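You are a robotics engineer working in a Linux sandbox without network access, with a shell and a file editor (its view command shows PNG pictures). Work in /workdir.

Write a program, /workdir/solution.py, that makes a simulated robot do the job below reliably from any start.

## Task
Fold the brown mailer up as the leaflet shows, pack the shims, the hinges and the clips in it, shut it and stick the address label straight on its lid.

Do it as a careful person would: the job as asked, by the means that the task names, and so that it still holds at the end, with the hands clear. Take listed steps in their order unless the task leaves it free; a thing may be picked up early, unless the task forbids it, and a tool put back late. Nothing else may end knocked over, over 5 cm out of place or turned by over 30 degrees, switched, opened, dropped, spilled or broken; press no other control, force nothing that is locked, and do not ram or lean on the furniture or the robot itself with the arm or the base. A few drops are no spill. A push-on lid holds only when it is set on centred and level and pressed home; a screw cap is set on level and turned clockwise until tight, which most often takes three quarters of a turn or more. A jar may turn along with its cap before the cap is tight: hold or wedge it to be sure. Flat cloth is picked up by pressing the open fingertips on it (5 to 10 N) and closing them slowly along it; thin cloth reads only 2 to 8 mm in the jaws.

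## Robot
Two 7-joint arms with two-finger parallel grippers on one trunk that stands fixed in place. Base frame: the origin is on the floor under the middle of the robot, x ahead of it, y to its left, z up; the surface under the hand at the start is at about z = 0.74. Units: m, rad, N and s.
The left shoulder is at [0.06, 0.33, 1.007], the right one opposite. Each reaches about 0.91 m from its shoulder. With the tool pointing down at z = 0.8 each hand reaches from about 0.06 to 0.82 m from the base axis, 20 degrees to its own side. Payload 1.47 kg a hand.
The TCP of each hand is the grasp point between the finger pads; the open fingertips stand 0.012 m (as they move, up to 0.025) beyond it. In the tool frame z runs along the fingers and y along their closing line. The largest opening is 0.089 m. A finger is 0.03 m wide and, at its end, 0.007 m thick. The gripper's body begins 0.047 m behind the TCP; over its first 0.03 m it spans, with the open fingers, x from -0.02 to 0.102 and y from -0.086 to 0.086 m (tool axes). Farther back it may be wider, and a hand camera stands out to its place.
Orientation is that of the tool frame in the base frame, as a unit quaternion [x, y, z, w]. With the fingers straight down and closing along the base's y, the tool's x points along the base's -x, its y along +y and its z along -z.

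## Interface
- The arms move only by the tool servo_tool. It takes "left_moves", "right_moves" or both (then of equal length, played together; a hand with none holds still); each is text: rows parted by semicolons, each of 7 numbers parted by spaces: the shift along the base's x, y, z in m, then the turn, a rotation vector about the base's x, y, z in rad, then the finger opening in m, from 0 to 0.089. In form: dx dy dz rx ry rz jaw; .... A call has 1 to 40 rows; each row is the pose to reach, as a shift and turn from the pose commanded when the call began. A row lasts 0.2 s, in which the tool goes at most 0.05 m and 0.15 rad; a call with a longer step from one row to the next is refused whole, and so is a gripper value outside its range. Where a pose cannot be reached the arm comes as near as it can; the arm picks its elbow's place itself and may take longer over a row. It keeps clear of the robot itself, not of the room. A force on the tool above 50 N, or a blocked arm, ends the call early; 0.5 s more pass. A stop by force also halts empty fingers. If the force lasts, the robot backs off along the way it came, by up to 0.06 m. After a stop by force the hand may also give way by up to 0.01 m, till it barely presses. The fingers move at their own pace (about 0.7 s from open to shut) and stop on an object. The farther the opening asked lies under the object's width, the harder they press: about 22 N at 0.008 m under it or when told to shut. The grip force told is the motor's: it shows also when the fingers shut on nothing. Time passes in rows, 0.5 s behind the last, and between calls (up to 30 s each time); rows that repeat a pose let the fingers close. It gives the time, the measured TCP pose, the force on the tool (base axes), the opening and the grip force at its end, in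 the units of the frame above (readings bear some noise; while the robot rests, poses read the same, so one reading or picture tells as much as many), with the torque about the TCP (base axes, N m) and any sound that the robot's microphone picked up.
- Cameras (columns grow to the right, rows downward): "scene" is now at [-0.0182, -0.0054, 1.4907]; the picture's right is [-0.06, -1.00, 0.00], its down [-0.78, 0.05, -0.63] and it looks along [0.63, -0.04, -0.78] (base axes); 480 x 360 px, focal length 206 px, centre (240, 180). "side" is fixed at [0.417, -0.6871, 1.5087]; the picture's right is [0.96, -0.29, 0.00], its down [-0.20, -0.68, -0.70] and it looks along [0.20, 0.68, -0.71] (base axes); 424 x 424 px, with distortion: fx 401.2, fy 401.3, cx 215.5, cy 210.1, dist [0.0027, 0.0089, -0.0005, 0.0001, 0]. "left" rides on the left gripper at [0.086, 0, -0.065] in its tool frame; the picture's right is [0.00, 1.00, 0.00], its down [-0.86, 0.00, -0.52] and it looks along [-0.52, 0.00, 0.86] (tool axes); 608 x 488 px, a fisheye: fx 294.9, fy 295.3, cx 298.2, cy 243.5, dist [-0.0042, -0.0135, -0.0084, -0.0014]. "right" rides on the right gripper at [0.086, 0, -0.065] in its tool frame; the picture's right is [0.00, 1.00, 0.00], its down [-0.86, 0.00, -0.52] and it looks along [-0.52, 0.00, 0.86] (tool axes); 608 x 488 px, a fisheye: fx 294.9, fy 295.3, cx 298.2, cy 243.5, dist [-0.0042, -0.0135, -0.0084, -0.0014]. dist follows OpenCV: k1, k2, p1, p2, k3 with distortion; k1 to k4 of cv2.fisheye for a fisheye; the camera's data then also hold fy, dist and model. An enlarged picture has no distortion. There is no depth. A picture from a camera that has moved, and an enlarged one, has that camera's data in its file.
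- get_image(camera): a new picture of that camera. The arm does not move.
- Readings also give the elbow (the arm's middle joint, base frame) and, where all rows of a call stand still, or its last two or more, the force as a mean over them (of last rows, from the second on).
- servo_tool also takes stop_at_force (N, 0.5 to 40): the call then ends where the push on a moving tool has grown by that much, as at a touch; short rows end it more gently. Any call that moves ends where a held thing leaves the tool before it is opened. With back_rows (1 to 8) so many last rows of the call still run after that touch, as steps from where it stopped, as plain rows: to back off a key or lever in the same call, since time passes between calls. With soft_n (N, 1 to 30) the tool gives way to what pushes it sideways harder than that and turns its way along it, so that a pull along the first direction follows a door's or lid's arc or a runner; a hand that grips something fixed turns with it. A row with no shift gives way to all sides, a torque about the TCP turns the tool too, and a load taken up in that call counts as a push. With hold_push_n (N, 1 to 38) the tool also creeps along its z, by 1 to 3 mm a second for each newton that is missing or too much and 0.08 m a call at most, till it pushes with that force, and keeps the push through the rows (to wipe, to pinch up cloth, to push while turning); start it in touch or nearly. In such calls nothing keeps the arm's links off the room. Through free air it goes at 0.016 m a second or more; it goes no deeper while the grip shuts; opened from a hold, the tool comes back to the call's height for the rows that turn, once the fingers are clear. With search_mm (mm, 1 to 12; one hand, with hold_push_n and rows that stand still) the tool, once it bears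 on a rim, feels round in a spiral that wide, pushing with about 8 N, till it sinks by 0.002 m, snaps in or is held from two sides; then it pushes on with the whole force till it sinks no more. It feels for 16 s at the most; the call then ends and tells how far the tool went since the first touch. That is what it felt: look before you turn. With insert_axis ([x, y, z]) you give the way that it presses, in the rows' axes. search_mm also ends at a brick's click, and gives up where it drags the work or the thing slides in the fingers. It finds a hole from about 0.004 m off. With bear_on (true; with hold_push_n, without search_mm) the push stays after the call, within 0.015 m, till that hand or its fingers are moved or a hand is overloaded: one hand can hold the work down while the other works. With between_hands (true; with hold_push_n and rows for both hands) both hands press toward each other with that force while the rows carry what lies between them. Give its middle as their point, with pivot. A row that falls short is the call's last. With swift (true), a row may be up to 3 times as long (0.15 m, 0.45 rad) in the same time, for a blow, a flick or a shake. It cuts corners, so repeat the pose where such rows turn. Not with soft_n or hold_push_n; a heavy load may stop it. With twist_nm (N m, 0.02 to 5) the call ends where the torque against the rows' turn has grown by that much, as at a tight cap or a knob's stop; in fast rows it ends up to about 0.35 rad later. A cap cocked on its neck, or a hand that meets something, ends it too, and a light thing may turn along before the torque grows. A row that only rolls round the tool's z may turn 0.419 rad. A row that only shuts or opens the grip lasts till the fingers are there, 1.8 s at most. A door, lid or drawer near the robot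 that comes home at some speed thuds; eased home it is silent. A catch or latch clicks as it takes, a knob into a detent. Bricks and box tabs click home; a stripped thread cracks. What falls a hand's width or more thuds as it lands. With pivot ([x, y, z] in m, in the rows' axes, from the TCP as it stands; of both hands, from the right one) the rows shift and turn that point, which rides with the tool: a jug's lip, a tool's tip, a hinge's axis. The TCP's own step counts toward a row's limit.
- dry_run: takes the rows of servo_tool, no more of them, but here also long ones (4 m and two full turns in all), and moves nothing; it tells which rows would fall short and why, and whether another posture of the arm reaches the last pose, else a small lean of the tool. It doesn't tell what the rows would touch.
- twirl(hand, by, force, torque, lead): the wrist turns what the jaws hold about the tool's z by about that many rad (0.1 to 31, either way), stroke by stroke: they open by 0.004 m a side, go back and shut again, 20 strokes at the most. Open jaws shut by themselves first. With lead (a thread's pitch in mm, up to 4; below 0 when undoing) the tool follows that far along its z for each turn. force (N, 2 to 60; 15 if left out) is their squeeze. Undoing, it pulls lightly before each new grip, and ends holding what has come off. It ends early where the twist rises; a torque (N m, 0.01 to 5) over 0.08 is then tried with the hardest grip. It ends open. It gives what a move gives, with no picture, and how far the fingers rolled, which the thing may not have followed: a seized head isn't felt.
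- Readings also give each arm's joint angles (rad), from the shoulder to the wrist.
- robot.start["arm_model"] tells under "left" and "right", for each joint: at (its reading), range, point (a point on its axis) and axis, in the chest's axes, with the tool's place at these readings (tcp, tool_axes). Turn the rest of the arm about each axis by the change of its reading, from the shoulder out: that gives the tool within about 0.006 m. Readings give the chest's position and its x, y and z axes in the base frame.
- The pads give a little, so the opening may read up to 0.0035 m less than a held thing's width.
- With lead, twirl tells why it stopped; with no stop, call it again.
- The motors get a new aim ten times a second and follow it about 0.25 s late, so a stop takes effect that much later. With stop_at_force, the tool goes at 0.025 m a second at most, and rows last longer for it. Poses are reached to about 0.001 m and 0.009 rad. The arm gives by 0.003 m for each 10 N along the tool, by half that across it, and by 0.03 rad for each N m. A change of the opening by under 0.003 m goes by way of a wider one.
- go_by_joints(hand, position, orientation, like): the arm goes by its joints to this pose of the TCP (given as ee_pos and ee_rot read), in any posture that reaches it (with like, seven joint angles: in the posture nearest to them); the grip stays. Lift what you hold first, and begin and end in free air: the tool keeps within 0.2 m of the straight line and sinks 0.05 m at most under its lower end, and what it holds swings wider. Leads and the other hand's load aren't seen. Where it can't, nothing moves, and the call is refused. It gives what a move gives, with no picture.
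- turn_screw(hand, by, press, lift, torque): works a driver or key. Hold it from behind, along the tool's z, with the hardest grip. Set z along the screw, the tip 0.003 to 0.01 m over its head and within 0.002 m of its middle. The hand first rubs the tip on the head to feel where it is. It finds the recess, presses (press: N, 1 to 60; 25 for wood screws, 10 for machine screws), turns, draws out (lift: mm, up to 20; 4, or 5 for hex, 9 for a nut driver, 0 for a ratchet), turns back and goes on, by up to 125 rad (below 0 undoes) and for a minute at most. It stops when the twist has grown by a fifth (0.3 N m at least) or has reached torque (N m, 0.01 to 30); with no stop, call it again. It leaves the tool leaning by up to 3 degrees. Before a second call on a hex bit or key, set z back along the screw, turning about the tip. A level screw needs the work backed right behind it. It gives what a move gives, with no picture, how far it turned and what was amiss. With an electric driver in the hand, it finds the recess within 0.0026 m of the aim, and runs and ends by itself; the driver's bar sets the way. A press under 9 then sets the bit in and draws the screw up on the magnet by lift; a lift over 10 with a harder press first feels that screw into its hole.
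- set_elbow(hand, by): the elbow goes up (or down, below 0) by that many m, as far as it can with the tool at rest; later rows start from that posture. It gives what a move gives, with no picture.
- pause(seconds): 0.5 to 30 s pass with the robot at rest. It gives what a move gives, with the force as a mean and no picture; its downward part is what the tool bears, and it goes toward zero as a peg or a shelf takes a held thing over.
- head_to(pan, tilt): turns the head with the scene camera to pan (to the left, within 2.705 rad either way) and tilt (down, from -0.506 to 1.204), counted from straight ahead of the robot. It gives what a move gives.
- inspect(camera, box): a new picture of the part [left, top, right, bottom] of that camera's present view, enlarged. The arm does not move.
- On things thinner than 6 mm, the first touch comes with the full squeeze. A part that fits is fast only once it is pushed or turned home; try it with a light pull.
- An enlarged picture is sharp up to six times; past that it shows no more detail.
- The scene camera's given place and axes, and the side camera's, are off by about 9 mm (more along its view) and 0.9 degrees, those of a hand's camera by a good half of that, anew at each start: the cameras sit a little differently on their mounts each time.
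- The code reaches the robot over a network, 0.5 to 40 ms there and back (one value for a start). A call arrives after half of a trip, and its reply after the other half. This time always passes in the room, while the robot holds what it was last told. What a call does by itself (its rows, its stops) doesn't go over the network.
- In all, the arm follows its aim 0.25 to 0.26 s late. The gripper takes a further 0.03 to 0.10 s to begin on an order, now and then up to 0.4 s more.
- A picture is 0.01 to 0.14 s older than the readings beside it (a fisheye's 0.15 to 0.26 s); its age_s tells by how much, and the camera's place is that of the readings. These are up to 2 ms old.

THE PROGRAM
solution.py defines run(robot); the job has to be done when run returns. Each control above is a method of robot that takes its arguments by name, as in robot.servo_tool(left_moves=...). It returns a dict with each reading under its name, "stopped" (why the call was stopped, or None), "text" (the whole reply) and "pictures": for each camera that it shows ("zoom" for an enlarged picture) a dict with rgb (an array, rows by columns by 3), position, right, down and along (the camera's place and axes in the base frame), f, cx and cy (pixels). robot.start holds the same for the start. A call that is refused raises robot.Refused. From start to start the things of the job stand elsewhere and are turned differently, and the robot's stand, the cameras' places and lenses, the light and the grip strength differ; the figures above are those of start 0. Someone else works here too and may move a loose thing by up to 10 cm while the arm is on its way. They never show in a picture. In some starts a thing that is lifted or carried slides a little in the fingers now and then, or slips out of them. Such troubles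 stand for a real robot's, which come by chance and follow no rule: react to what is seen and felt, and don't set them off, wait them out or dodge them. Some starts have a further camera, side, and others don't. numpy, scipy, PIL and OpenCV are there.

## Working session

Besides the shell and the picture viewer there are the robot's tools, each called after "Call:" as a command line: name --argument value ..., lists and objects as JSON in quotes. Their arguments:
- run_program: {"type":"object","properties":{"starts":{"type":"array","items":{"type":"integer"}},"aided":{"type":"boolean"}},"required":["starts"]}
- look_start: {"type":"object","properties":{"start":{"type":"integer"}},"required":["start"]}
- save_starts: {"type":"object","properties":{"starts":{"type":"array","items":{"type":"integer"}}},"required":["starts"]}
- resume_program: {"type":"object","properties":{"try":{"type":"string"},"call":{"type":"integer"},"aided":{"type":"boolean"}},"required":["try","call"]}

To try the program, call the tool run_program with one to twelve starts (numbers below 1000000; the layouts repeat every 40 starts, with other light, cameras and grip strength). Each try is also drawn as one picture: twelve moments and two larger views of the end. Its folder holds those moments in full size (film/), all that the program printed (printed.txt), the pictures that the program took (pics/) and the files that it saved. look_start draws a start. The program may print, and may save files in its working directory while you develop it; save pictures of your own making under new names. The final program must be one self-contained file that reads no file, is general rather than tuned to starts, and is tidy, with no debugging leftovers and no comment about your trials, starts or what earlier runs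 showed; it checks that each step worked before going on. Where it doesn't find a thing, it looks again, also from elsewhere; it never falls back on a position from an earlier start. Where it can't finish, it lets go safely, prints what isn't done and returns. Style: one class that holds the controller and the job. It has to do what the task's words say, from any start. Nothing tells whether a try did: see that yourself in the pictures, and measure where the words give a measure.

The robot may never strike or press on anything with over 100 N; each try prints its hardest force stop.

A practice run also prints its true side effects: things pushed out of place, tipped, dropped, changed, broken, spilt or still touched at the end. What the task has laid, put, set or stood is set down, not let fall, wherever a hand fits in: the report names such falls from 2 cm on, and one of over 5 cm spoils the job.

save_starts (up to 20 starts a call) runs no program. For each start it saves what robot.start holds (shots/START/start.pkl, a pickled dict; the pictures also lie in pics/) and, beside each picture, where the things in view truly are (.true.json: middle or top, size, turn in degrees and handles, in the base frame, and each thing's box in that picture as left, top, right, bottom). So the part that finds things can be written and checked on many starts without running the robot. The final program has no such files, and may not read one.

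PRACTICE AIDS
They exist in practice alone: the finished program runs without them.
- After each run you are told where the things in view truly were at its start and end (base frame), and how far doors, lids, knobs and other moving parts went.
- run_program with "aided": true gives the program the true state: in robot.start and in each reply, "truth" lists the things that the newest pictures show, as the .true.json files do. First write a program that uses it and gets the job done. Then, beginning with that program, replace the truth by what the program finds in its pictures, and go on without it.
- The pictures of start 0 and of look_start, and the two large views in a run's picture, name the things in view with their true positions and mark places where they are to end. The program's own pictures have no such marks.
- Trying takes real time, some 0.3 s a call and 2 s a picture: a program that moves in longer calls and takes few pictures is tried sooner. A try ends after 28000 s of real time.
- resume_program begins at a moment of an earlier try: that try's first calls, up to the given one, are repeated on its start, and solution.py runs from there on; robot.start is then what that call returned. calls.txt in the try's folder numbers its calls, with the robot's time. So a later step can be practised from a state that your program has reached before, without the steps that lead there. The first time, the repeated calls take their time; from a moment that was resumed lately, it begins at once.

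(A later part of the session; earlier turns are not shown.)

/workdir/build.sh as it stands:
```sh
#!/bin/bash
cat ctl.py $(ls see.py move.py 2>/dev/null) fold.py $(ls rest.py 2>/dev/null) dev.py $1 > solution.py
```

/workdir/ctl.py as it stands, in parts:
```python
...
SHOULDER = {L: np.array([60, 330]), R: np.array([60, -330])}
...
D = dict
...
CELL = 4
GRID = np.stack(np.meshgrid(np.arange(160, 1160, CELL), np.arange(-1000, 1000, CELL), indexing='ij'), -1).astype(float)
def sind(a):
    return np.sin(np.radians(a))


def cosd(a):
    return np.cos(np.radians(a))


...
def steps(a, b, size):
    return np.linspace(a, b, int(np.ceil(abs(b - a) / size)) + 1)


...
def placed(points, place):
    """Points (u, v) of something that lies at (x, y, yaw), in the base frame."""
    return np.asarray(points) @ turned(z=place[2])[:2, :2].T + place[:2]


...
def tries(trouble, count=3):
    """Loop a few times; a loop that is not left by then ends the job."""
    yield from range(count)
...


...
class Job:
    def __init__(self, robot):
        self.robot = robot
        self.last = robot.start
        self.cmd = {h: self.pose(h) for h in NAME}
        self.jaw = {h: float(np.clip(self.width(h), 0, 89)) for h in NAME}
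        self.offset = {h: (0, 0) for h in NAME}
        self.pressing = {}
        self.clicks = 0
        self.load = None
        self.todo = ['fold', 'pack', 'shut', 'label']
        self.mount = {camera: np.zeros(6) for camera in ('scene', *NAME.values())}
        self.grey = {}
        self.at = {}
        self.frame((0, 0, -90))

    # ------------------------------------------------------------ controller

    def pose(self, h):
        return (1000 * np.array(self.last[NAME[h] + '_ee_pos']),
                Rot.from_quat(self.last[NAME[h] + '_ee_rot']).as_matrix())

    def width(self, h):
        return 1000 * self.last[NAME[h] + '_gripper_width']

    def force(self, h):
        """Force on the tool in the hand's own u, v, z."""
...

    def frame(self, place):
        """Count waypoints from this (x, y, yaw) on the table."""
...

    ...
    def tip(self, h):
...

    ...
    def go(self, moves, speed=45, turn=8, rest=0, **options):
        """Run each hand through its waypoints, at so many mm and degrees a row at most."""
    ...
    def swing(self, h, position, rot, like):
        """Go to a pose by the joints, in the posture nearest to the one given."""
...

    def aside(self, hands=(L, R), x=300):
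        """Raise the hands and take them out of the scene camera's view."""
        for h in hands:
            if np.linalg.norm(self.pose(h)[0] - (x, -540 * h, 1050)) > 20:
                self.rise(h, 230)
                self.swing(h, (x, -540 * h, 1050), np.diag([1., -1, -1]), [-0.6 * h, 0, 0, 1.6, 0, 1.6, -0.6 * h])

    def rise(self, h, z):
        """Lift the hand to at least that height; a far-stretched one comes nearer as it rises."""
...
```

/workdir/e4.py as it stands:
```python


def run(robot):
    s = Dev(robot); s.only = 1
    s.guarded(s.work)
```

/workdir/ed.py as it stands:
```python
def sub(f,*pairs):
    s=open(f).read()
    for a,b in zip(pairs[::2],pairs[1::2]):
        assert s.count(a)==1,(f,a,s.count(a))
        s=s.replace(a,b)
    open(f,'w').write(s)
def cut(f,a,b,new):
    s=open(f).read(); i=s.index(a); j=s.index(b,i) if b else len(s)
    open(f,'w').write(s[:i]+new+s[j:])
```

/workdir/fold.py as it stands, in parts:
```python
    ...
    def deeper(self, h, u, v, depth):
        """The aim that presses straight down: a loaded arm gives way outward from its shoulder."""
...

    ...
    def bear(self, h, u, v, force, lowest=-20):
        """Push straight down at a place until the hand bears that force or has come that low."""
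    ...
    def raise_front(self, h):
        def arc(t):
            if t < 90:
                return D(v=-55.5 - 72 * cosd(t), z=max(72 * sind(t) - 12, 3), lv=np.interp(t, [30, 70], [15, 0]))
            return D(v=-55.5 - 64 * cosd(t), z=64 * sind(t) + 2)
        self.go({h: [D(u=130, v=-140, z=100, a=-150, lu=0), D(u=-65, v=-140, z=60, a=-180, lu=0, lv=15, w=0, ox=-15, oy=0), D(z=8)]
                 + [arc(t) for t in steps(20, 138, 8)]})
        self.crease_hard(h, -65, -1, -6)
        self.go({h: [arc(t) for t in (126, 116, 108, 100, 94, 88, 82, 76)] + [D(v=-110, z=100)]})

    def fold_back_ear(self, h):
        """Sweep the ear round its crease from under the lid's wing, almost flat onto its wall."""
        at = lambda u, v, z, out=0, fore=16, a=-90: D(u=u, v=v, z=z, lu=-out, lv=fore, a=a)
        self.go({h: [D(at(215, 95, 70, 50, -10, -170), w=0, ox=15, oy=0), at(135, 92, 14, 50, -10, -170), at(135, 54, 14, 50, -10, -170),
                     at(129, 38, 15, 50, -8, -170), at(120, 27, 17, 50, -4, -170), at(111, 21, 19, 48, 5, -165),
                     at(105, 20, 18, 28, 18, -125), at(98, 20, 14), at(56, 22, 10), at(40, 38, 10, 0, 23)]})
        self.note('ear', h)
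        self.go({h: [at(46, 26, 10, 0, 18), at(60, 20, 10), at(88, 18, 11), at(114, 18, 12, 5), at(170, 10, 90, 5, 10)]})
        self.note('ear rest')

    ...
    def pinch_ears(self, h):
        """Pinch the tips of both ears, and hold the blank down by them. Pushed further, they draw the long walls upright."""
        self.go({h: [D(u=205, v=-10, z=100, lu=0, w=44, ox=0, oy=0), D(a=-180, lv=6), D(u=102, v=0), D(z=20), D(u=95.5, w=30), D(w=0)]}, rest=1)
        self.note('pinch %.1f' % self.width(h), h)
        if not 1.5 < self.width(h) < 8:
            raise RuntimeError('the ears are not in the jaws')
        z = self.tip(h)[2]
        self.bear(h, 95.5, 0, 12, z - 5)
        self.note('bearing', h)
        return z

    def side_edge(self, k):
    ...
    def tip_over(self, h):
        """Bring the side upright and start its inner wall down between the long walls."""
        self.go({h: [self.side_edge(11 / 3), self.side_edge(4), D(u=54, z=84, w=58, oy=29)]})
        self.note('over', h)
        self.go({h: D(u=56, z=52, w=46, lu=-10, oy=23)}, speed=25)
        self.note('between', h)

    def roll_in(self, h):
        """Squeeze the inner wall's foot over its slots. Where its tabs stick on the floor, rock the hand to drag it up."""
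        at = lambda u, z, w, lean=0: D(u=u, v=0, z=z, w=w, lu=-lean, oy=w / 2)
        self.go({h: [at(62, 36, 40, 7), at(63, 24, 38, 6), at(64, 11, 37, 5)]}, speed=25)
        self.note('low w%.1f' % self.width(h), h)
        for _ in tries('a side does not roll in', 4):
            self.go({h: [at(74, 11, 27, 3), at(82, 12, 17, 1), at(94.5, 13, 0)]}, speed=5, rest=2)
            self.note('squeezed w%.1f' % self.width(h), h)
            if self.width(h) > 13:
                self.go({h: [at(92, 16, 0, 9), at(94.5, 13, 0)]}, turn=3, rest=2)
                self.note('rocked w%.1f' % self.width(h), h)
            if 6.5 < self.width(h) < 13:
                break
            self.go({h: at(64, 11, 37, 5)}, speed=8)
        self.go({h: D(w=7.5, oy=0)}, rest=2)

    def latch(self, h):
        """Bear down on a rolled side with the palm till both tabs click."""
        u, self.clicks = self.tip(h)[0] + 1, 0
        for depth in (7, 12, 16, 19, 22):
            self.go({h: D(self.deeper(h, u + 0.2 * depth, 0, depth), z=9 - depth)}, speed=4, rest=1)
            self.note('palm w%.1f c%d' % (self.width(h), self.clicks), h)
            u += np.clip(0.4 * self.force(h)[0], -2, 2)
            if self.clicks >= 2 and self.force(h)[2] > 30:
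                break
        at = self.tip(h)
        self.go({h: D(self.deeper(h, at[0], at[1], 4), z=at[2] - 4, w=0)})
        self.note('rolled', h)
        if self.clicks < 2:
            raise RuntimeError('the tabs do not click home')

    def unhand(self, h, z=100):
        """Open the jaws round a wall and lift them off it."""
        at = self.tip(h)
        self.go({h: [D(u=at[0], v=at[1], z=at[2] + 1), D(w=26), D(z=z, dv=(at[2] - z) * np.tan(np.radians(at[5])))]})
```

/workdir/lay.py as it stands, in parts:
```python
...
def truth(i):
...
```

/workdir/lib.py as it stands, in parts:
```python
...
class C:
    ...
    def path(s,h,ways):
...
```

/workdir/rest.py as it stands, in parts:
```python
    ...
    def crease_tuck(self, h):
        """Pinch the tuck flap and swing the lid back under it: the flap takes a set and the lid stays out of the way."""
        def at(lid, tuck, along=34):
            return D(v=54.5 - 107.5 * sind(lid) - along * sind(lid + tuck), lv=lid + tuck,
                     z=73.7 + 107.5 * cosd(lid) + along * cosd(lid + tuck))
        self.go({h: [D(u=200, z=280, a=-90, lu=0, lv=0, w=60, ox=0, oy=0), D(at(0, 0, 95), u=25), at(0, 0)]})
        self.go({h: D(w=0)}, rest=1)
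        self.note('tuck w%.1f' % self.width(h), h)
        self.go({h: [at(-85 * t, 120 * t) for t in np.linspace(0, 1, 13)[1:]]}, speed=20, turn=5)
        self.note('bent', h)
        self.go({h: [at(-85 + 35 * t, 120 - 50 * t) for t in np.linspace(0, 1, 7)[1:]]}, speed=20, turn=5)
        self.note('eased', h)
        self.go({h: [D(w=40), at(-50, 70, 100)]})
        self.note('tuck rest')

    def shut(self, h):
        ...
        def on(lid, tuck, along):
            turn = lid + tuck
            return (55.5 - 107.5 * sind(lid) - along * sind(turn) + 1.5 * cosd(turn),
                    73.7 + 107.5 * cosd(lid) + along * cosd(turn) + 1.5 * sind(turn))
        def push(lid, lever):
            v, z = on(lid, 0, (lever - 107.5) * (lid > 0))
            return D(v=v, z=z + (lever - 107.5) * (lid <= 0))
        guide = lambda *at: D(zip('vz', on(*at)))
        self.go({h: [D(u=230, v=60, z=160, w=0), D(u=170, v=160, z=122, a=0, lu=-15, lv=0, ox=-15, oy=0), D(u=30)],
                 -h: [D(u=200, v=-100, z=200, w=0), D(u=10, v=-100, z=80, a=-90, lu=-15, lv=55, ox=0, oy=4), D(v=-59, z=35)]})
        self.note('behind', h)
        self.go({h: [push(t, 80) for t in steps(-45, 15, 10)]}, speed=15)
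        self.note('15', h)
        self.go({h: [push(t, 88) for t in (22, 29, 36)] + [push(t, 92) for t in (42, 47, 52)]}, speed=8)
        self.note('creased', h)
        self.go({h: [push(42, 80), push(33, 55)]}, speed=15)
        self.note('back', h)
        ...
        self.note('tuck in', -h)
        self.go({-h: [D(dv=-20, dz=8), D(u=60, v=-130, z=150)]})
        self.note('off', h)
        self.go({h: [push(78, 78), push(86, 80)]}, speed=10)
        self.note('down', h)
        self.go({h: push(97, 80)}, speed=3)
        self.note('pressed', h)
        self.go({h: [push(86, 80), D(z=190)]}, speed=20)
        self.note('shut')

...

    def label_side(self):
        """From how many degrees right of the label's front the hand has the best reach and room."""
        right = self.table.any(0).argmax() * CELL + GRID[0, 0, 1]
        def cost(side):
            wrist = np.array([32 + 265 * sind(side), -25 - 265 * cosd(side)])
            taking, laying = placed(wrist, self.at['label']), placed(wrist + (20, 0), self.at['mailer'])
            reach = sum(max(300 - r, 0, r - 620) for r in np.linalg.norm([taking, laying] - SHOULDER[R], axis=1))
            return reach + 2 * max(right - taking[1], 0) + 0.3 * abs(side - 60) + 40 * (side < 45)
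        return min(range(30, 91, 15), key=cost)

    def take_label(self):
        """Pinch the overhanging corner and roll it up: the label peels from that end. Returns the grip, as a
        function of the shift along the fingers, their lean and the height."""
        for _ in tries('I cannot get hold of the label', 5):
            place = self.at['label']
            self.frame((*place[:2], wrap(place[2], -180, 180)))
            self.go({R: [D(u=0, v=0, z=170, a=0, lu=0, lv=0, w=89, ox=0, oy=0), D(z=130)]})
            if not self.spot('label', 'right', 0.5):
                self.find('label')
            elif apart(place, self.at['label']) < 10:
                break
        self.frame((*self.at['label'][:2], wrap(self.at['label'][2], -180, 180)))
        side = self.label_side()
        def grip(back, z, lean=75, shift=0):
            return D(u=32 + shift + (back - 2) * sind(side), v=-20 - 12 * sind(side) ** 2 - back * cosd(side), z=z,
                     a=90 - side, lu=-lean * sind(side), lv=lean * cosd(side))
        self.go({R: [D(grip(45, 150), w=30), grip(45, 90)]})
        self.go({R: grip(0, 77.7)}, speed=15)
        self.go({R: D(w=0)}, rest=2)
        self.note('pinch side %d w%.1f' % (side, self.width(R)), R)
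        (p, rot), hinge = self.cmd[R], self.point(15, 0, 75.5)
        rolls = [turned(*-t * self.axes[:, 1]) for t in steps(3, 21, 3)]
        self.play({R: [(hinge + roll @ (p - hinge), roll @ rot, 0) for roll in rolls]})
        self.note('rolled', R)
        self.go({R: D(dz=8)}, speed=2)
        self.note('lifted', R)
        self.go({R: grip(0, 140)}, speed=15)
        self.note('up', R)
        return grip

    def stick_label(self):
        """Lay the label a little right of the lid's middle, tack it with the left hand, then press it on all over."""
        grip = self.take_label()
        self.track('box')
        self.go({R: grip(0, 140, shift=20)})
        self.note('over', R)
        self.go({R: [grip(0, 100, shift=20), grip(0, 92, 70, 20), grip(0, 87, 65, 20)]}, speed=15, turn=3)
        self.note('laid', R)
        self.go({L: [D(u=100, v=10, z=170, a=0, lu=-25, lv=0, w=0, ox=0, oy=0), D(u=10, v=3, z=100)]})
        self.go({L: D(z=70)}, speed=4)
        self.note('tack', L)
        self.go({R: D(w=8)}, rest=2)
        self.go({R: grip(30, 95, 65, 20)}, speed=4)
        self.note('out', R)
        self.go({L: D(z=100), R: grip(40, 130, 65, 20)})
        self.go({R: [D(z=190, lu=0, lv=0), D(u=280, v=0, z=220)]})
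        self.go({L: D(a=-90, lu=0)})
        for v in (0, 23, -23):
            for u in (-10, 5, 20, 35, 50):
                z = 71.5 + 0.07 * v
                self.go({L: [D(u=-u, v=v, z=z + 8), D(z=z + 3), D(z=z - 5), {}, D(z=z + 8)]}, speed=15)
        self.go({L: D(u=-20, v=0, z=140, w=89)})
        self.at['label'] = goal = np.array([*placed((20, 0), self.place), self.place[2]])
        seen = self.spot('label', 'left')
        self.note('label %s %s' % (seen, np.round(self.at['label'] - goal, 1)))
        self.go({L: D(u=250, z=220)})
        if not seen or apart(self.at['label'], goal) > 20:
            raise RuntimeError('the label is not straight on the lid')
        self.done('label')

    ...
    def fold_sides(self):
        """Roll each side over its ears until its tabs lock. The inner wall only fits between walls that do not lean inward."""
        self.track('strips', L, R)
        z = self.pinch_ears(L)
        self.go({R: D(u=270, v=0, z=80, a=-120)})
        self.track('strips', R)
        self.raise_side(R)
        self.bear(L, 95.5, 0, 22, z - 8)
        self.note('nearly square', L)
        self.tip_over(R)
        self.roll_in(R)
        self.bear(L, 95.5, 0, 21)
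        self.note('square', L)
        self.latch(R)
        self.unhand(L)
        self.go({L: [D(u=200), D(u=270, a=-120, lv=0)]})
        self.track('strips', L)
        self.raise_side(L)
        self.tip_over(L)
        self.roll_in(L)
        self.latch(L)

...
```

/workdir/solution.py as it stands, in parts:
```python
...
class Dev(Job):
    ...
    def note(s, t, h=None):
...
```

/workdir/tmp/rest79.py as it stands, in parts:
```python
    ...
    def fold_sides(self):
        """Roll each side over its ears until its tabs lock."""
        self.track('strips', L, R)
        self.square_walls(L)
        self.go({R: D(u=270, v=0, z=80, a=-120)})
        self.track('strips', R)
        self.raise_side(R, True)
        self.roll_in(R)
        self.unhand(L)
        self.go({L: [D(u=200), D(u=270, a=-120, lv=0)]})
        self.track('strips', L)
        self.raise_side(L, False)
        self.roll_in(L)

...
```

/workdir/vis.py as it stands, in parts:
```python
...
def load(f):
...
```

View /workdir/tmp/w.png

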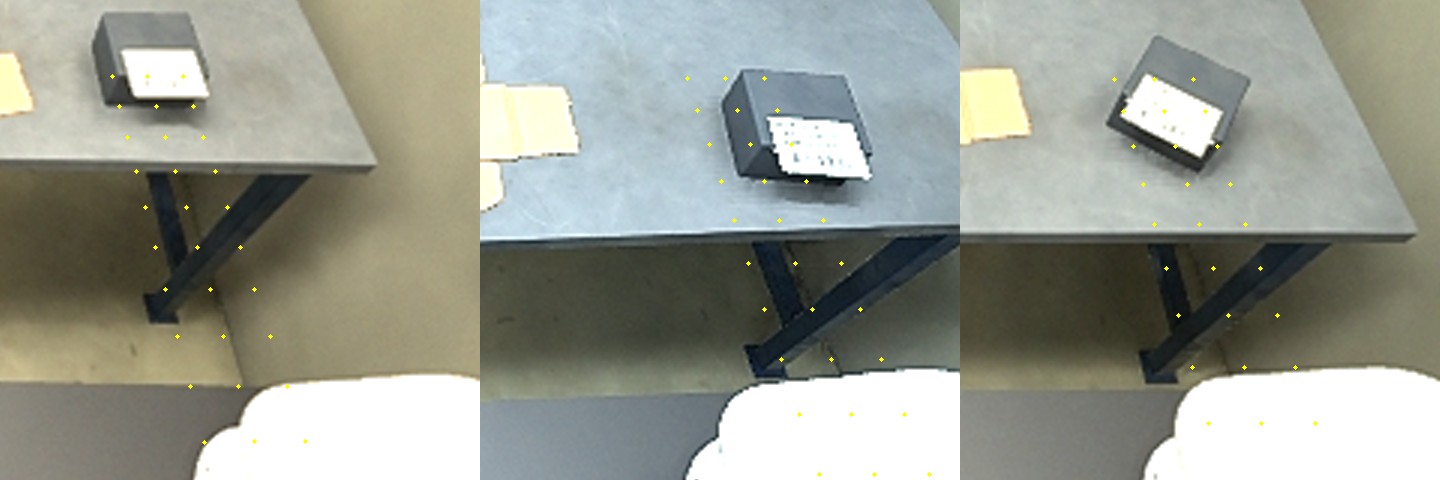

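```bash
cd /workdir
cat > tmp/p83.py <<'EOF'
import sys; sys.path.insert(0, '/workdir')
from ed import *
# tuck crease
sub('rest.py', "def at(lid, tuck, along=34):", "def at(lid, tuck, along=42):",
"""        self.go({h: [at(-85 * t, 120 * t) for t in np.linspace(0, 1, 13)[1:]]}, speed=20, turn=5)
""", """        self.go({h: [at(-97 * t, 157 * t) for t in np.linspace(0, 1, 17)[1:]]}, speed=20, turn=5)
""",
"""[at(-85 + 35 * t, 120 - 50 * t) for t in np.linspace(0, 1, 7)[1:]]""", """[at(-97 + 42 * t, 157 - 67 * t) for t in np.linspace(0, 1, 8)[1:]]""",
"at(-50, 70, 100)", "at(-55, 90, 100)")
cut('rest.py', "        self.go({h: [D(u=230, v=60, z=160, w=0), D(u=170, v=160", "        self.note('shut')", '''        self.go({h: [D(u=230, v=60, z=160, w=0), D(u=170, v=165, z=112, a=0, lu=-15, lv=0, ox=-15, oy=0), D(u=25)],
                 -h: [D(u=200, v=-100, z=200, w=0), D(u=5, v=-100, z=70, a=-90, lu=-15, lv=55, ox=0, oy=4), D(v=-59, z=27)]})
        self.note('behind', h)
        self.go({h: [push(t, 82) for t in steps(-55, 15, 10)]}, speed=15)
        self.note('15', h)
        self.go({h: [push(t, 90) for t in (22, 29, 36, 42, 47, 51)]}, speed=8)
        self.note('creased', h)
        self.go({h: push(42, 90)}, speed=8)
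        self.note('back', h)
        self.go({-h: [D(v=-115, z=60), D(v=-135, z=150), guide(43, 55, 48)]})
        self.go({h: [push(t, 90) for t in (42, 43, 44, 45)],
                 -h: [guide(43, 75, 48), guide(44, 90, 46), guide(45, 105, 45), guide(46, 118, 44)]}, speed=8)
        self.note('bent', -h)
        self.go({h: [push(t, 90) for t in (54, 62, 68)],
                 -h: [guide(54, 117, 41), guide(62, 113, 33), guide(68, 107, 26)]}, speed=8)
        self.note('tuck in', -h)
        self.go({-h: [D(dv=-20, dz=4), D(u=60, v=-130, z=150)]})
        self.note('off', h)
        self.go({h: [push(78, 89), push(86, 88)]}, speed=10)
        self.note('down', h)
        self.go({h: push(96, 88)}, speed=3)
        self.note('pressed', h)
        self.go({h: [push(86, 88), D(z=190)]}, speed=20)
''')
cut('rest.py', "    def label_side(self):", "    def take_label(self):", '''    def label_side(self):
        """From how many degrees right of the label's front the hand comes. The wrist has to keep off its own shoulder,
        and off the table's right end, where a wall may stand."""
        right = self.table.any(0).argmax() * CELL + GRID[0, 0, 1]
        def cost(side):
            wrist = np.array([32 + 265 * sind(side), -25 - 265 * cosd(side)])
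            taking, laying = placed(wrist, self.at['label']), placed(wrist + (20, 0), self.at['mailer'])
            far, near = np.linalg.norm([taking, laying] - SHOULDER[R], axis=1)
            return max(270 - far, 0, far - 620) + max(240 - near, 0) + 2 * max(right + 70 - taking[1], 0) + 0.2 * abs(side - 60)
        return min(range(0, 91, 5), key=cost)

''')
sub('rest.py', "self.go({R: grip(30, 95, 65, 20)}, speed=4)", "self.go({R: grip(30, 97, 60, 20)}, speed=4)",
"R: grip(40, 130, 65, 20)})", "R: grip(35, 130, 45, 20)})",
"""        z = self.pinch_ears(L)
""", """        self.pinch_ears(L)
""",
"""        self.bear(L, 95.5, 0, 22, z - 8)
        self.note('nearly square', L)
""", """        self.draw_walls(L)
""",
'''"""Roll each side over its ears until its tabs lock. The inner wall only fits between walls that do not lean inward."""''',
'''"""Roll each side over its ears until its tabs lock."""''')
sub('fold.py', """        z = self.tip(h)[2]
        self.bear(h, 95.5, 0, 12, z - 5)
        self.note('bearing', h)
        return z
""", '''        self.bear(h, 95.5, 0, 12, self.tip(h)[2] - 5)
        self.note('bearing', h)

    def draw_walls(self, h):
        """Push the pinched ears down till the long walls are upright, then give a little: a side has to fit between them."""
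        self.bear(h, 95.5, 0, 19)
        self.note('upright', h)
        z = self.tip(h)[2]
        self.go({h: D(u=95.5, v=0, z=z + 7)}, speed=4)
        self.bear(h, 95.5, 0, 19, z + 2.5)
        self.note('nearly square', h)
''',
" Pushed further, they draw the long walls upright.", "",
"""        self.go({h: D(u=56, z=52, w=46, lu=-10, oy=23)}, speed=25)
        self.note('between', h)
""", """        for attempt in tries('a side does not fit between the walls', 4):
            if self.go({h: D(u=56, v=0, z=52, w=46, lu=-10, oy=23)}, speed=25, stop_at_force=9):
                break
            self.note('caught', h)
            self.go({h: D(u=54, v=4 * (-1) ** attempt, dz=1), -h: D(dz=1.5)})
        self.note('between', h)
""",
"""        self.go({h: D(w=7.5, oy=0)}, rest=2)

""", "\n",
"D(at(215, 95, 70, 50, -10, -170), w=0, ox=15, oy=0)", "D(at(200, 95, 80, 30, -10, -170), w=0, ox=15, oy=0)",
"ox=-15, oy=0), D(z=8)]", "ox=-15, oy=0), D(z=24), D(z=15), D(z=11)]")
cut('fold.py', "    def latch(self, h):", "    def unhand(", '''    def latch(self, h):
        """Bear down on a rolled side with the palm till both tabs click; where they don't, squeeze and rock it, and bear again."""
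        self.clicks = 0
        for _ in tries('the tabs do not click home', 4):
            self.go({h: D(w=7.5, oy=0)}, rest=2)
            u = self.tip(h)[0] + 1
            for depth in (7, 12, 16, 19, 22, 25, 28, 31):
                self.go({h: D(self.deeper(h, u + 0.2 * depth, 0, depth), z=9 - depth)}, speed=4, rest=1)
                self.note('palm w%.1f c%d' % (self.width(h), self.clicks), h)
                u += np.clip(0.4 * self.force(h)[0], -2, 2)
                if self.force(h)[2] > (30 if self.clicks >= 2 else 37):
                    break
            at = self.tip(h)
            self.go({h: D(self.deeper(h, at[0], at[1], 4), z=at[2] - 4, w=0)})
            self.note('rolled', h)
            if self.clicks >= 2:
                break
            self.go({h: [D(u=at[0], v=at[1], z=13), D(lu=-5), D(lu=0)]}, turn=3)

''')
sub('ctl.py', """        for h in hands:
            if np.linalg.norm(self.pose(h)[0] - (x, -540 * h, 1050)) > 20:
                self.rise(h, 230)
                self.swing(h, (x, -540 * h, 1050), np.diag([1., -1, -1]), [-0.6 * h, 0, 0, 1.6, 0, 1.6, -0.6 * h])
""", """        self.frame((0, 0, -90))
        for h in hands:
            if np.linalg.norm(self.pose(h)[0] - (x, -540 * h, 1050)) > 25:
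                self.rise(h, 230)
                try:
                    self.swing(h, (x, -540 * h, 1050), np.diag([1., -1, -1]), [-0.6 * h, 0, 0, 1.6, 0, 1.6, -0.6 * h])
                except self.robot.Refused:
                    self.go({h: D(u=540, v=x, z=295, a=-120, lu=0, lv=0, ox=0, oy=0)})
""")
EOF
python3 tmp/p83.py && ./build.sh e4.py && cat > tmp/w4.py <<'EOF'
import sys; sys.path.insert(0,'.')
exec(open('solution.py').read().split('class Counted')[0])
import pickle, lay
class Rb: start=pickle.load(open('shots/0/start.pkl','rb'))
s=Job(Rb); o=[]
for i in range(40):
    t=lay.truth(i).get('address label')
    if not t: continue
    s.at['label']=pl=np.array([1000*t['centre'][0],1000*t['centre'][1],t['yaw']]); right=pl[1]-270
    s.table=np.uint8(GRID[...,1]>right); s.at['mailer']=np.array([490,max(0,pl[1]+400)-50*(pl[1]<-600),-90])
    side=s.label_side(); w=np.array([32+265*sind(side),-25-265*cosd(side)]); a,b=placed(w,pl),placed(w+(20,0),s.at['mailer'])
    o.append('%d:%d r%d/%d m%d'%(i,side,np.linalg.norm(a-SHOULDER[R]),np.linalg.norm(b-SHOULDER[R]),a[1]-right))
print(' | '.join(o))
EOF
python3 tmp/w4.py
```

```text
0:60 r401/276 m108 | 1:20 r326/243 m152 | 2:15 r381/257 m83 | 3:70 r280/322 m88 | 4:45 r495/235 m78 | 5:20 r307/243 m161 | 6:0 r423/326 m77 | 7:80 r284/362 m70 | 8:75 r290/338 m87 | 9:10 r352/273 m78 | 10:55 r439/272 m75 | 11:35 r377/272 m81 | 12:35 r258/232 m81 | 13:45 r357/235 m82 | 14:30 r277/227 m96 | 15:20 r338/243 m110 | 16:25 r269/233 m121 | 17:35 r280/279 m81 | 18:15 r321/257 m79 | 19:50 r443/246 m68 | 20:60 r289/276 m117 | 21:5 r401/291 m73 | 22:60 r299/282 m78 | 23:30 r301/253 m79 | 24:20 r326/243 m133 | 25:55 r365/265 m83 | 26:0 r443/311 m69 | 27:60 r289/276 m99 | 28:35 r319/246 m81 | 29:75 r276/340 m71 | 30:10 r361/316 m86 | 31:45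 r393/313 m82 | 32:20 r367/247 m72 | 33:20 r269/243 m171 | 34:25 r327/266 m78 | 35:5 r400/248 m245 | 36:60 r381/276 m113 | 37:20 r304/243 m161 | 38:25 r284/233 m121 | 39:5 r305/293 m77
```

Call:
run_program --starts '[43,44,46,47,57,75,41,52,49,78]' --aided true

```text
start 43: the program ran to its end; ended at 559 s after 381 calls; force stops 0; side effects: none; picture: runs/083_start43/film.png
truly, at the start (base frame, m): brown mailer middle [0.559, 0.029, 0.741], turned -80.0 degrees; shims middle [0.611, 0.321, 0.748], turned -8.0 degrees; brown mailer inside top [0.563, 0.03, 0.743], turned -80.0 degrees; hinges middle [0.791, 0.336, 0.748], turned -179.0 degrees; clips middle [0.714, 0.448, 0.748], turned -28.0 degrees; address label middle [0.493, -0.356, 0.815], turned -121.0 degrees; brown mailer right front ear middle [0.49, -0.104, 0.741], turned to -0.0 degrees (shut 90.0, open 0.0); brown mailer front wall middle [0.469, 0.014, 0.741], turned to 0.0 degrees (shut 90.0, open 0.0); brown mailer right outer wall middle [0.582, -0.103, 0.741], turned to -0.0 degrees (shut 90.0, open 0.0); brown mailer right wall top middle [0.588, -0.142, 0.741], turned to 0.0 degrees (shut 90.0, open 0.0); brown mailer right inner wall middle [0.595, -0.18, 0.741], turned to 0.0 degrees (shut 90.0, open 0.0); brown mailer left front ear middle [0.45, 0.132, 0.741], turned to -0.0 degrees (shut 90.0, open 0.0); brown mailer left inner wall middle [0.523, 0.239, 0.741], turned to 0.0 degrees (shut 90.0, open 0.0); brown mailer right back ear middle [0.668, -0.074, 0.741], turned to 0.0 degrees (shut 90.0, open 0.0); brown mailer left wall top middle [0.53, 0.201, 0.741], turned to 0.0 degrees (shut 90.0, open 0.0); brown mailer back wall middle [0.649, 0.045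, 0.741], turned to -0.0 degrees (shut 90.0, open 0.0)
truly, at the end (base frame, m): brown mailer middle [0.518, 0.044, 0.741], turned -86.0 degrees; shims middle [0.523, 0.044, 0.751], turned -86.0 degrees; brown mailer inside top [0.522, 0.044, 0.743], turned -86.0 degrees; hinges middle [0.523, 0.045, 0.767], turned 94.0 degrees; clips middle [0.521, 0.045, 0.783], turned -86.0 degrees; address label middle [0.493, -0.356, 0.815], turned -121.0 degrees; label feeder middle [0.534, -0.381, 0.777], turned -121.0 degrees; brown mailer left wall top middle [0.511, 0.139, 0.814], turned to 89.1 degrees (shut 90.0, open 0.0); brown mailer left lid wing middle [0.508, 0.131, 0.801], turned to 88.9 degrees (shut 90.0, open 0.0); brown mailer left outer wall middle [0.511, 0.142, 0.778], turned to 89.6 degrees (shut 90.0, open 0.0); brown mailer left inner wall middle [0.511, 0.135, 0.778], turned to 90.4 degrees (shut 90.0, open 0.0); brown mailer left back ear middle [0.541, 0.141, 0.776], turned to 89.5 degrees (shut 90.0, open 0.0); brown mailer left front ear middle [0.48, 0.136, 0.776], turned to 89.5 degrees (shut 90.0, open 0.0); brown mailer lid middle [0.521, 0.044, 0.827], turned to 74.6 degrees (shut 90.0, open 0.0); brown mailer tuck flap middle [0.467, 0.04, 0.808], turned to 101.7 degrees (shut 90.0, open 0.0); brown mailer back wall middle [0.573, 0.048, 0.778], turned to 90.6 degrees (shut 90.0, open 0.0)
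truly, parts that move: brown mailer right front ear turns from 90 (shut) to 0 (open) degrees: -0 at the start, -28.2 to 172 on the way, 89.5 at the end; brown mailer front wall turns from 90 (shut) to 0 (open) degrees: 0 at the start, -0.2 to 150.5 on the way, 89.3 at the end; brown mailer right outer wall turns from 90 (shut) to 0 (open) degrees: -0 at the start, -0.2 to 90.3 on the way, 89.7 at the end; brown mailer right wall top turns from 90 (shut) to 0 (open) degrees: 0 at the start, -0.6 to 98.8 on the way, 80.8 at the end; brown mailer right inner wall turns from 90 (shut) to 0 (open) degrees: 0 at the start, -0.4 to 109.5 on the way, 98.6 at the end; brown mailer left front ear turns from 90 (shut) to 0 (open) degrees: -0 at the start, -12 to 169.4 on the way, 89.5 at the end; brown mailer left inner wall turns from 90 (shut) to 0 (open) degrees: 0 at the start, 0 to 109.5 on the way, 90.4 at the end; brown mailer right back ear turns from 90 (shut) to 0 (open) degrees: 0 at the start, -15.7 to 160.7 on the way, 89.5 at the end
FAIL ['label'] the arm does not get where it should

start 44: the program ran to its end; ended at 352 s after 248 calls; force stops 0; side effects: parcel left front ear is still touched; parcel left back ear is still touched; parcel right side is still touched; parcel right inner is still touched; picture: runs/083_start44/film.png
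truly, at the start (base frame, m): brown mailer middle [0.555, -0.03, 0.741], turned -60.0 degrees; shims middle [0.818, 0.312, 0.748], turned -10.0 degrees; brown mailer inside top [0.559, -0.028, 0.743], turned -60.0 degrees; hinges middle [0.503, 0.256, 0.748], turned 14.0 degrees; clips middle [0.699, 0.327, 0.748], turned 106.0 degrees; address label middle [0.69, -0.441, 0.815], turned -97.0 degrees; brown mailer front wall middle [0.476, -0.075, 0.741], turned to 0.0 degrees (shut 90.0, open 0.0); brown mailer right front ear middle [0.536, -0.178, 0.741], turned to -0.0 degrees (shut 90.0, open 0.0); brown mailer left inner wall middle [0.45, 0.155, 0.741], turned to 0.0 degrees (shut 90.0, open 0.0); brown mailer left front ear middle [0.418, 0.03, 0.741], turned to -0.0 degrees (shut 90.0, open 0.0); brown mailer left wall top middle [0.47, 0.121, 0.741], turned to 0.0 degrees (shut 90.0, open 0.0); brown mailer right outer wall middle [0.622, -0.147, 0.741], turned to -0.0 degrees (shut 90.0, open 0.0); brown mailer left outer wall middle [0.489, 0.087, 0.741], turned to -0.0 degrees (shut 90.0, open 0.0); brown mailer right wall top middle [0.641, -0.181, 0.741], turned to 0.0 degrees (shut 90.0, open 0.0); brown mailer right inner wall middle [0.66, -0.215, 0.741], turned to 0.0 degrees (shut 90.0, open 0.0); brown mailer left back ear middle [0.575, 0.119, 0.741], turned to 0.0 degrees (shut 90.0, open 0.0)
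truly, at the end (base frame, m): brown mailer middle [0.527, 0.008, 0.744], turned -91.0 degrees; shims middle [0.739, 0.435, 0.748], turned -45.0 degrees; brown mailer inside top [0.531, 0.008, 0.746], turned -91.0 degrees; hinges middle [0.502, 0.375, 0.748], turned 0.0 degrees; clips middle [0.699, 0.327, 0.748], turned 106.0 degrees; address label middle [0.69, -0.441, 0.815], turned -97.0 degrees; brown mailer right wall top middle [0.525, -0.089, 0.815], turned to 71.4 degrees (shut 90.0, open 0.0); brown mailer left front ear middle [0.498, 0.102, 0.78], turned to 90.4 degrees (shut 90.0, open 0.0); brown mailer right inner wall middle [0.526, -0.05, 0.816], turned to 20.1 degrees (shut 90.0, open 0.0); brown mailer left back ear middle [0.558, 0.102, 0.781], turned to 90.1 degrees (shut 90.0, open 0.0); brown mailer left outer wall middle [0.528, 0.143, 0.748], turned to 0.1 degrees (shut 90.0, open 0.0); brown mailer right outer wall middle [0.525, -0.091, 0.778], turned to 89.7 degrees (shut 90.0, open 0.0); brown mailer right front ear middle [0.496, -0.087, 0.775], turned to 89.5 degrees (shut 90.0, open 0.0); brown mailer right back ear middle [0.556, -0.088, 0.776], turned to 89.5 degrees (shut 90.0, open 0.0); brown mailer right lid wing middle [0.58, -0.109, 0.867], turned to 1.3 degrees (shut 90.0, open 0.0); brown mailer left wall top middle [0.529, 0.182, 0.749], turned to -0.3 degrees (shut 90.0, open 0.0)
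truly, parts that move: brown mailer front wall turns from 90 (shut) to 0 (open) degrees: 0 at the start, -6.2 to 150.5 on the way, 92.4 at the end; brown mailer right front ear turns from 90 (shut) to 0 (open) degrees: -0 at the start, -28.8 to 172 on the way, 89.5 at the end; brown mailer left inner wall turns from 90 (shut) to 0 (open) degrees: 0 at the start, -0.1 to 0.5 on the way, 0.3 at the end; brown mailer left front ear turns from 90 (shut) to 0 (open) degrees: -0 at the start, -12.3 to 171.7 on the way, 90.4 at the end; brown mailer left wall top turns from 90 (shut) to 0 (open) degrees: 0 at the start, -0.4 to 0 on the way, -0.3 at the end; brown mailer right outer wall turns from 90 (shut) to 0 (open) degrees: -0 at the start, -0 to 90.3 on the way, 89.7 at the end; brown mailer left outer wall turns from 90 (shut) to 0 (open) degrees: -0 at the start, -0 to 1 on the way, 0.1 at the end; brown mailer right wall top turns from 90 (shut) to 0 (open) degrees: 0 at the start, -0.7 to 71.4 on the way, 71.4 at the end
FAIL ['fold', 'pack', 'shut', 'label'] a side does not fit between the walls

start 46: the program ran to its end; ended at 547 s after 349 calls; force stops 0; side effects: none; picture: runs/083_start46/film.png
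truly, at the start (base frame, m): brown mailer middle [0.554, -0.075, 0.741], turned -103.0 degrees; shims middle [0.497, 0.394, 0.748], turned -39.0 degrees; brown mailer inside top [0.558, -0.076, 0.743], turned -103.0 degrees; hinges middle [0.767, 0.313, 0.748], turned 130.0 degrees; clips middle [0.534, 0.286, 0.748], turned -175.0 degrees; address label middle [0.624, -0.383, 0.815], turned -55.0 degrees; brown mailer front wall middle [0.466, -0.054, 0.741], turned to 0.0 degrees (shut 90.0, open 0.0); brown mailer right front ear middle [0.439, -0.17, 0.741], turned to -0.0 degrees (shut 90.0, open 0.0); brown mailer right outer wall middle [0.523, -0.206, 0.741], turned to -0.0 degrees (shut 90.0, open 0.0); brown mailer left front ear middle [0.495, 0.063, 0.741], turned to -0.0 degrees (shut 90.0, open 0.0); brown mailer right wall top middle [0.514, -0.244, 0.741], turned to 0.0 degrees (shut 90.0, open 0.0); brown mailer right inner wall middle [0.505, -0.281, 0.741], turned to 0.0 degrees (shut 90.0, open 0.0); brown mailer back wall middle [0.644, -0.096, 0.741], turned to -0.0 degrees (shut 90.0, open 0.0); brown mailer left inner wall middle [0.604, 0.132, 0.741], turned to 0.0 degrees (shut 90.0, open 0.0); brown mailer right back ear middle [0.614, -0.212, 0.741], turned to 0.0 degrees (shut 90.0, open 0.0); brown mailer left wall top middle [0.595, 0.094, 0.741], turned to 0.0 degrees (shut 90.0, open 0.0)
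truly, at the end (base frame, m): brown mailer middle [0.505, 0.0, 0.741], turned -90.0 degrees; shims middle [0.508, 0.0, 0.751], turned -90.0 degrees; brown mailer inside top [0.509, 0.0, 0.743], turned -90.0 degrees; hinges middle [0.505, 0.001, 0.767], turned 90.0 degrees; clips middle [0.506, 0.0, 0.783], turned 89.0 degrees; address label middle [0.506, -0.02, 0.82], turned -89.0 degrees; brown mailer left wall top middle [0.505, 0.095, 0.814], turned to 89.9 degrees (shut 90.0, open 0.0); brown mailer left lid wing middle [0.506, 0.088, 0.791], turned to 89.1 degrees (shut 90.0, open 0.0); brown mailer left outer wall middle [0.505, 0.099, 0.778], turned to 89.6 degrees (shut 90.0, open 0.0); brown mailer right wall top middle [0.504, -0.095, 0.814], turned to 80.5 degrees (shut 90.0, open 0.0); brown mailer left inner wall middle [0.505, 0.092, 0.778], turned to 89.5 degrees (shut 90.0, open 0.0); brown mailer left back ear middle [0.536, 0.095, 0.776], turned to 89.5 degrees (shut 90.0, open 0.0); brown mailer left front ear middle [0.474, 0.095, 0.776], turned to 89.5 degrees (shut 90.0, open 0.0); brown mailer right lid wing middle [0.505, -0.087, 0.791], turned to 89.1 degrees (shut 90.0, open 0.0); label feeder middle [0.663, -0.356, 0.777], turned -55.0 degrees; brown mailer right outer wall middle [0.504, -0.098, 0.778], turned to 89.7 degrees (shut 90.0, open 0.0)
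truly, parts that move: brown mailer front wall turns from 90 (shut) to 0 (open) degrees: 0 at the start, -0.1 to 151.9 on the way, 89.6 at the end; brown mailer right front ear turns from 90 (shut) to 0 (open) degrees: -0 at the start, -35.5 to 170.3 on the way, 89.5 at the end; brown mailer right outer wall turns from 90 (shut) to 0 (open) degrees: -0 at the start, -0 to 90.3 on the way, 89.7 at the end; brown mailer left front ear turns from 90 (shut) to 0 (open) degrees: -0 at the start, -16.5 to 167.8 on the way, 89.5 at the end; brown mailer right wall top turns from 90 (shut) to 0 (open) degrees: 0 at the start, -0.4 to 97.6 on the way, 80.5 at the end; brown mailer right inner wall turns from 90 (shut) to 0 (open) degrees: 0 at the start, -0.5 to 109.6 on the way, 98.9 at the end; brown mailer back wall turns from 90 (shut) to 0 (open) degrees: -0 at the start, -0 to 148 on the way, 89.3 at the end; brown mailer left inner wall turns from 90 (shut) to 0 (open) degrees: 0 at the start, 0 to 109.6 on the way, 89.5 at the end

start 47: the program ran to its end; ended at 584 s after 389 calls; force stops 0; side effects: none; picture: runs/083_start47/film.png
truly, at the start (base frame, m): brown mailer middle [0.465, 0.026, 0.741], turned -74.0 degrees; shims middle [0.402, 0.338, 0.748], turned 99.0 degrees; brown mailer inside top [0.469, 0.027, 0.743], turned -74.0 degrees; hinges middle [0.651, 0.27, 0.748], turned -13.0 degrees; clips middle [0.507, 0.476, 0.748], turned 147.0 degrees; address label middle [0.441, -0.369, 0.815], turned -125.0 degrees; brown mailer right outer wall middle [0.504, -0.103, 0.741], turned to -0.0 degrees (shut 90.0, open 0.0); brown mailer right front ear middle [0.413, -0.114, 0.741], turned to -0.0 degrees (shut 90.0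, open 0.0); brown mailer front wall middle [0.378, 0.0, 0.741], turned to 0.0 degrees (shut 90.0, open 0.0); brown mailer right wall top middle [0.515, -0.141, 0.741], turned to 0.0 degrees (shut 90.0, open 0.0); brown mailer left inner wall middle [0.405, 0.23, 0.741], turned to 0.0 degrees (shut 90.0, open 0.0); brown mailer right back ear middle [0.586, -0.063, 0.741], turned to 0.0 degrees (shut 90.0, open 0.0); brown mailer back wall middle [0.553, 0.052, 0.741], turned to -0.0 degrees (shut 90.0, open 0.0); brown mailer left wall top middle [0.416, 0.193, 0.741], turned to 0.0 degrees (shut 90.0, open 0.0); brown mailer right inner wall middle [0.526, -0.178, 0.741], turned to 0.0 degrees (shut 90.0, open 0.0); brown mailer left outer wall middle [0.427, 0.155, 0.741], turned to -0.0 degrees (shut 90.0, open 0.0)
truly, at the end (base frame, m): brown mailer middle [0.503, 0.025, 0.741], turned -85.0 degrees; shims middle [0.507, 0.023, 0.751], turned 94.0 degrees; brown mailer inside top [0.507, 0.025, 0.743], turned -85.0 degrees; hinges middle [0.504, 0.024, 0.767], turned -86.0 degrees; clips middle [0.505, 0.023, 0.783], turned 94.0 degrees; address label middle [0.52, 0.003, 0.831], turned -85.0 degrees; brown mailer left wall top middle [0.496, 0.12, 0.814], turned to 89.8 degrees (shut 90.0, open 0.0); brown mailer left lid wing middle [0.501, 0.112, 0.804], turned to 88.9 degrees (shut 90.0, open 0.0); brown mailer left outer wall middle [0.495, 0.123, 0.778], turned to 89.6 degrees (shut 90.0, open 0.0); brown mailer left back ear middle [0.53, 0.122, 0.779], turned to 89.5 degrees (shut 90.0, open 0.0); brown mailer right wall top middle [0.511, -0.07, 0.814], turned to 84.8 degrees (shut 90.0, open 0.0); brown mailer left inner wall middle [0.496, 0.116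, 0.778], turned to 89.6 degrees (shut 90.0, open 0.0); brown mailer left front ear middle [0.465, 0.117, 0.776], turned to 89.5 degrees (shut 90.0, open 0.0); label feeder middle [0.48, -0.397, 0.777], turned -125.0 degrees; brown mailer right lid wing middle [0.515, -0.062, 0.804], turned to 88.9 degrees (shut 90.0, open 0.0); brown mailer right outer wall middle [0.511, -0.073, 0.778], turned to 89.6 degrees (shut 90.0, open 0.0)
truly, parts that move: brown mailer right outer wall turns from 90 (shut) to 0 (open) degrees: -0 at the start, -0.1 to 90.3 on the way, 89.6 at the end; brown mailer right front ear turns from 90 (shut) to 0 (open) degrees: -0 at the start, -27.1 to 171.1 on the way, 89.5 at the end; brown mailer front wall turns from 90 (shut) to 0 (open) degrees: 0 at the start, 0 to 149.4 on the way, 89.2 at the end; brown mailer right wall top turns from 90 (shut) to 0 (open) degrees: 0 at the start, -0.4 to 98.5 on the way, 84.8 at the end; brown mailer left inner wall turns from 90 (shut) to 0 (open) degrees: 0 at the start, 0 to 110.3 on the way, 89.6 at the end; brown mailer right back ear turns from 90 (shut) to 0 (open) degrees: 0 at the start, -22.3 to 164.9 on the way, 89.5 at the end; brown mailer back wall turns from 90 (shut) to 0 (open) degrees: -0 at the start, -0 to 147.9 on the way, 83.7 at the end; brown mailer left wall top turns from 90 (shut) to 0 (open) degrees: 0 at the start, -0.4 to 97.7 on the way, 89.8 at the end

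start 57: the program ran to its end; ended at 589 s after 378 calls; force stops 0; side effects: none; picture: runs/083_start57/film.png
truly, at the start (base frame, m): brown mailer middle [0.572, 0.043, 0.741], turned -93.0 degrees; shims middle [0.584, 0.37, 0.748], turned -164.0 degrees; brown mailer inside top [0.576, 0.043, 0.743], turned -93.0 degrees; hinges middle [0.718, 0.308, 0.748], turned 107.0 degrees; clips middle [0.794, 0.443, 0.748], turned 155.0 degrees; address label middle [0.516, -0.32, 0.815], turned -89.0 degrees; brown mailer right front ear middle [0.476, -0.072, 0.741], turned to -0.0 degrees (shut 90.0, open 0.0); brown mailer right wall top middle [0.564, -0.13, 0.741], turned to 0.0 degrees (shut 90.0, open 0.0); brown mailer right outer wall middle [0.566, -0.091, 0.741], turned to -0.0 degrees (shut 90.0, open 0.0); brown mailer right inner wall middle [0.562, -0.169, 0.741], turned to 0.0 degrees (shut 90.0, open 0.0); brown mailer front wall middle [0.481, 0.048, 0.741], turned to 0.0 degrees (shut 90.0, open 0.0); label feeder middle [0.564, -0.319, 0.777], turned -89.0 degrees; brown mailer right back ear middle [0.656, -0.081, 0.741], turned to 0.0 degrees (shut 90.0, open 0.0); brown mailer left front ear middle [0.488, 0.167, 0.741], turned to -0.0 degrees (shut 90.0, open 0.0); brown mailer back wall middle [0.664, 0.039, 0.741], turned to -0.0 degrees (shut 90.0, open 0.0); brown mailer left inner wall middle [0.583, 0.256, 0.741], turned to 0.0 degrees (shut 90.0, open 0.0)
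truly, at the end (base frame, m): brown mailer middle [0.534, 0.079, 0.741], turned -80.0 degrees; shims middle [0.538, 0.078, 0.751], turned 100.0 degrees; brown mailer inside top [0.538, 0.08, 0.743], turned -80.0 degrees; hinges middle [0.539, 0.08, 0.767], turned 100.0 degrees; clips middle [0.539, 0.081, 0.783], turned 101.0 degrees; address label middle [0.541, 0.06, 0.819], turned -79.0 degrees; brown mailer left wall top middle [0.517, 0.173, 0.813], turned to 90.9 degrees (shut 90.0, open 0.0); label feeder middle [0.564, -0.319, 0.777], turned -89.0 degrees; brown mailer right wall top middle [0.551, -0.015, 0.814], turned to 83.8 degrees (shut 90.0, open 0.0); brown mailer left lid wing middle [0.52, 0.165, 0.791], turned to 89.1 degrees (shut 90.0, open 0.0); brown mailer left outer wall middle [0.517, 0.176, 0.778], turned to 89.6 degrees (shut 90.0, open 0.0); brown mailer left back ear middle [0.548, 0.178, 0.777], turned to 89.5 degrees (shut 90.0, open 0.0); brown mailer left inner wall middle [0.518, 0.169, 0.778], turned to 88.6 degrees (shut 90.0, open 0.0); brown mailer left front ear middle [0.487, 0.167, 0.776], turned to 89.5 degrees (shut 90.0, open 0.0); brown mailer right lid wing middle [0.552, -0.007, 0.791], turned to 89.1 degrees (shut 90.0, open 0.0); brown mailer right outer wall middle [0.552, -0.018, 0.778], turned to 89.6 degrees (shut 90.0, open 0.0)
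truly, parts that move: brown mailer right front ear turns from 90 (shut) to 0 (open) degrees: -0 at the start, -23.5 to 170.6 on the way, 89.5 at the end; brown mailer right wall top turns from 90 (shut) to 0 (open) degrees: 0 at the start, -0.5 to 97.4 on the way, 83.8 at the end; brown mailer right outer wall turns from 90 (shut) to 0 (open) degrees: -0 at the start, -0 to 90.3 on the way, 89.6 at the end; brown mailer right inner wall turns from 90 (shut) to 0 (open) degrees: 0 at the start, -0.4 to 110 on the way, 95.6 at the end; brown mailer front wall turns from 90 (shut) to 0 (open) degrees: 0 at the start, -0.3 to 148.5 on the way, 89.4 at the end; brown mailer right back ear turns from 90 (shut) to 0 (open) degrees: 0 at the start, -15.1 to 170.2 on the way, 89.5 at the end; brown mailer left front ear turns from 90 (shut) to 0 (open) degrees: -0 at the start, -9.9 to 169.7 on the way, 89.5 at the end; brown mailer back wall turns from 90 (shut) to 0 (open) degrees: -0 at the start, -0 to 145.7 on the way, 88.8 at the end

start 75: the program ran to its end; ended at 174 s after 137 calls; force stops 0; side effects: parcel right inner is still touched; picture: runs/083_start75/film.png
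truly, at the start (base frame, m): brown mailer middle [0.453, -0.132, 0.741], turned -108.0 degrees; shims middle [0.509, 0.185, 0.748], turned 56.0 degrees; brown mailer inside top [0.457, -0.133, 0.743], turned -108.0 degrees; hinges middle [0.761, 0.027, 0.748], turned -170.0 degrees; clips middle [0.627, 0.085, 0.748], turned 72.0 degrees; address label middle [0.554, -0.652, 0.815], turned -96.0 degrees; brown mailer right inner wall middle [0.388, -0.334, 0.741], turned to 0.0 degrees (shut 90.0, open 0.0); brown mailer right wall top middle [0.4, -0.298, 0.741], turned to 0.0 degrees (shut 90.0, open 0.0); brown mailer right outer wall middle [0.412, -0.26, 0.741], turned to -0.0 degrees (shut 90.0, open 0.0); brown mailer right back ear middle [0.503, -0.274, 0.741], turned to 0.0 degrees (shut 90.0, open 0.0); brown mailer left inner wall middle [0.518, 0.07, 0.741], turned to 0.0 degrees (shut 90.0, open 0.0); brown mailer left wall top middle [0.506, 0.034, 0.741], turned to 0.0 degrees (shut 90.0, open 0.0); brown mailer left front ear middle [0.404, 0.009, 0.741], turned to -0.0 degrees (shut 90.0, open 0.0); brown mailer right front ear middle [0.331, -0.219, 0.741], turned to -0.0 degrees (shut 90.0, open 0.0); brown mailer left outer wall middle [0.494, -0.004, 0.741], turned to -0.0 degrees (shut 90.0, open 0.0); brown mailer right lid wing middle [0.591, -0.296, 0.741], turned to 0.0 degrees (shut 90.0, open 0.0)
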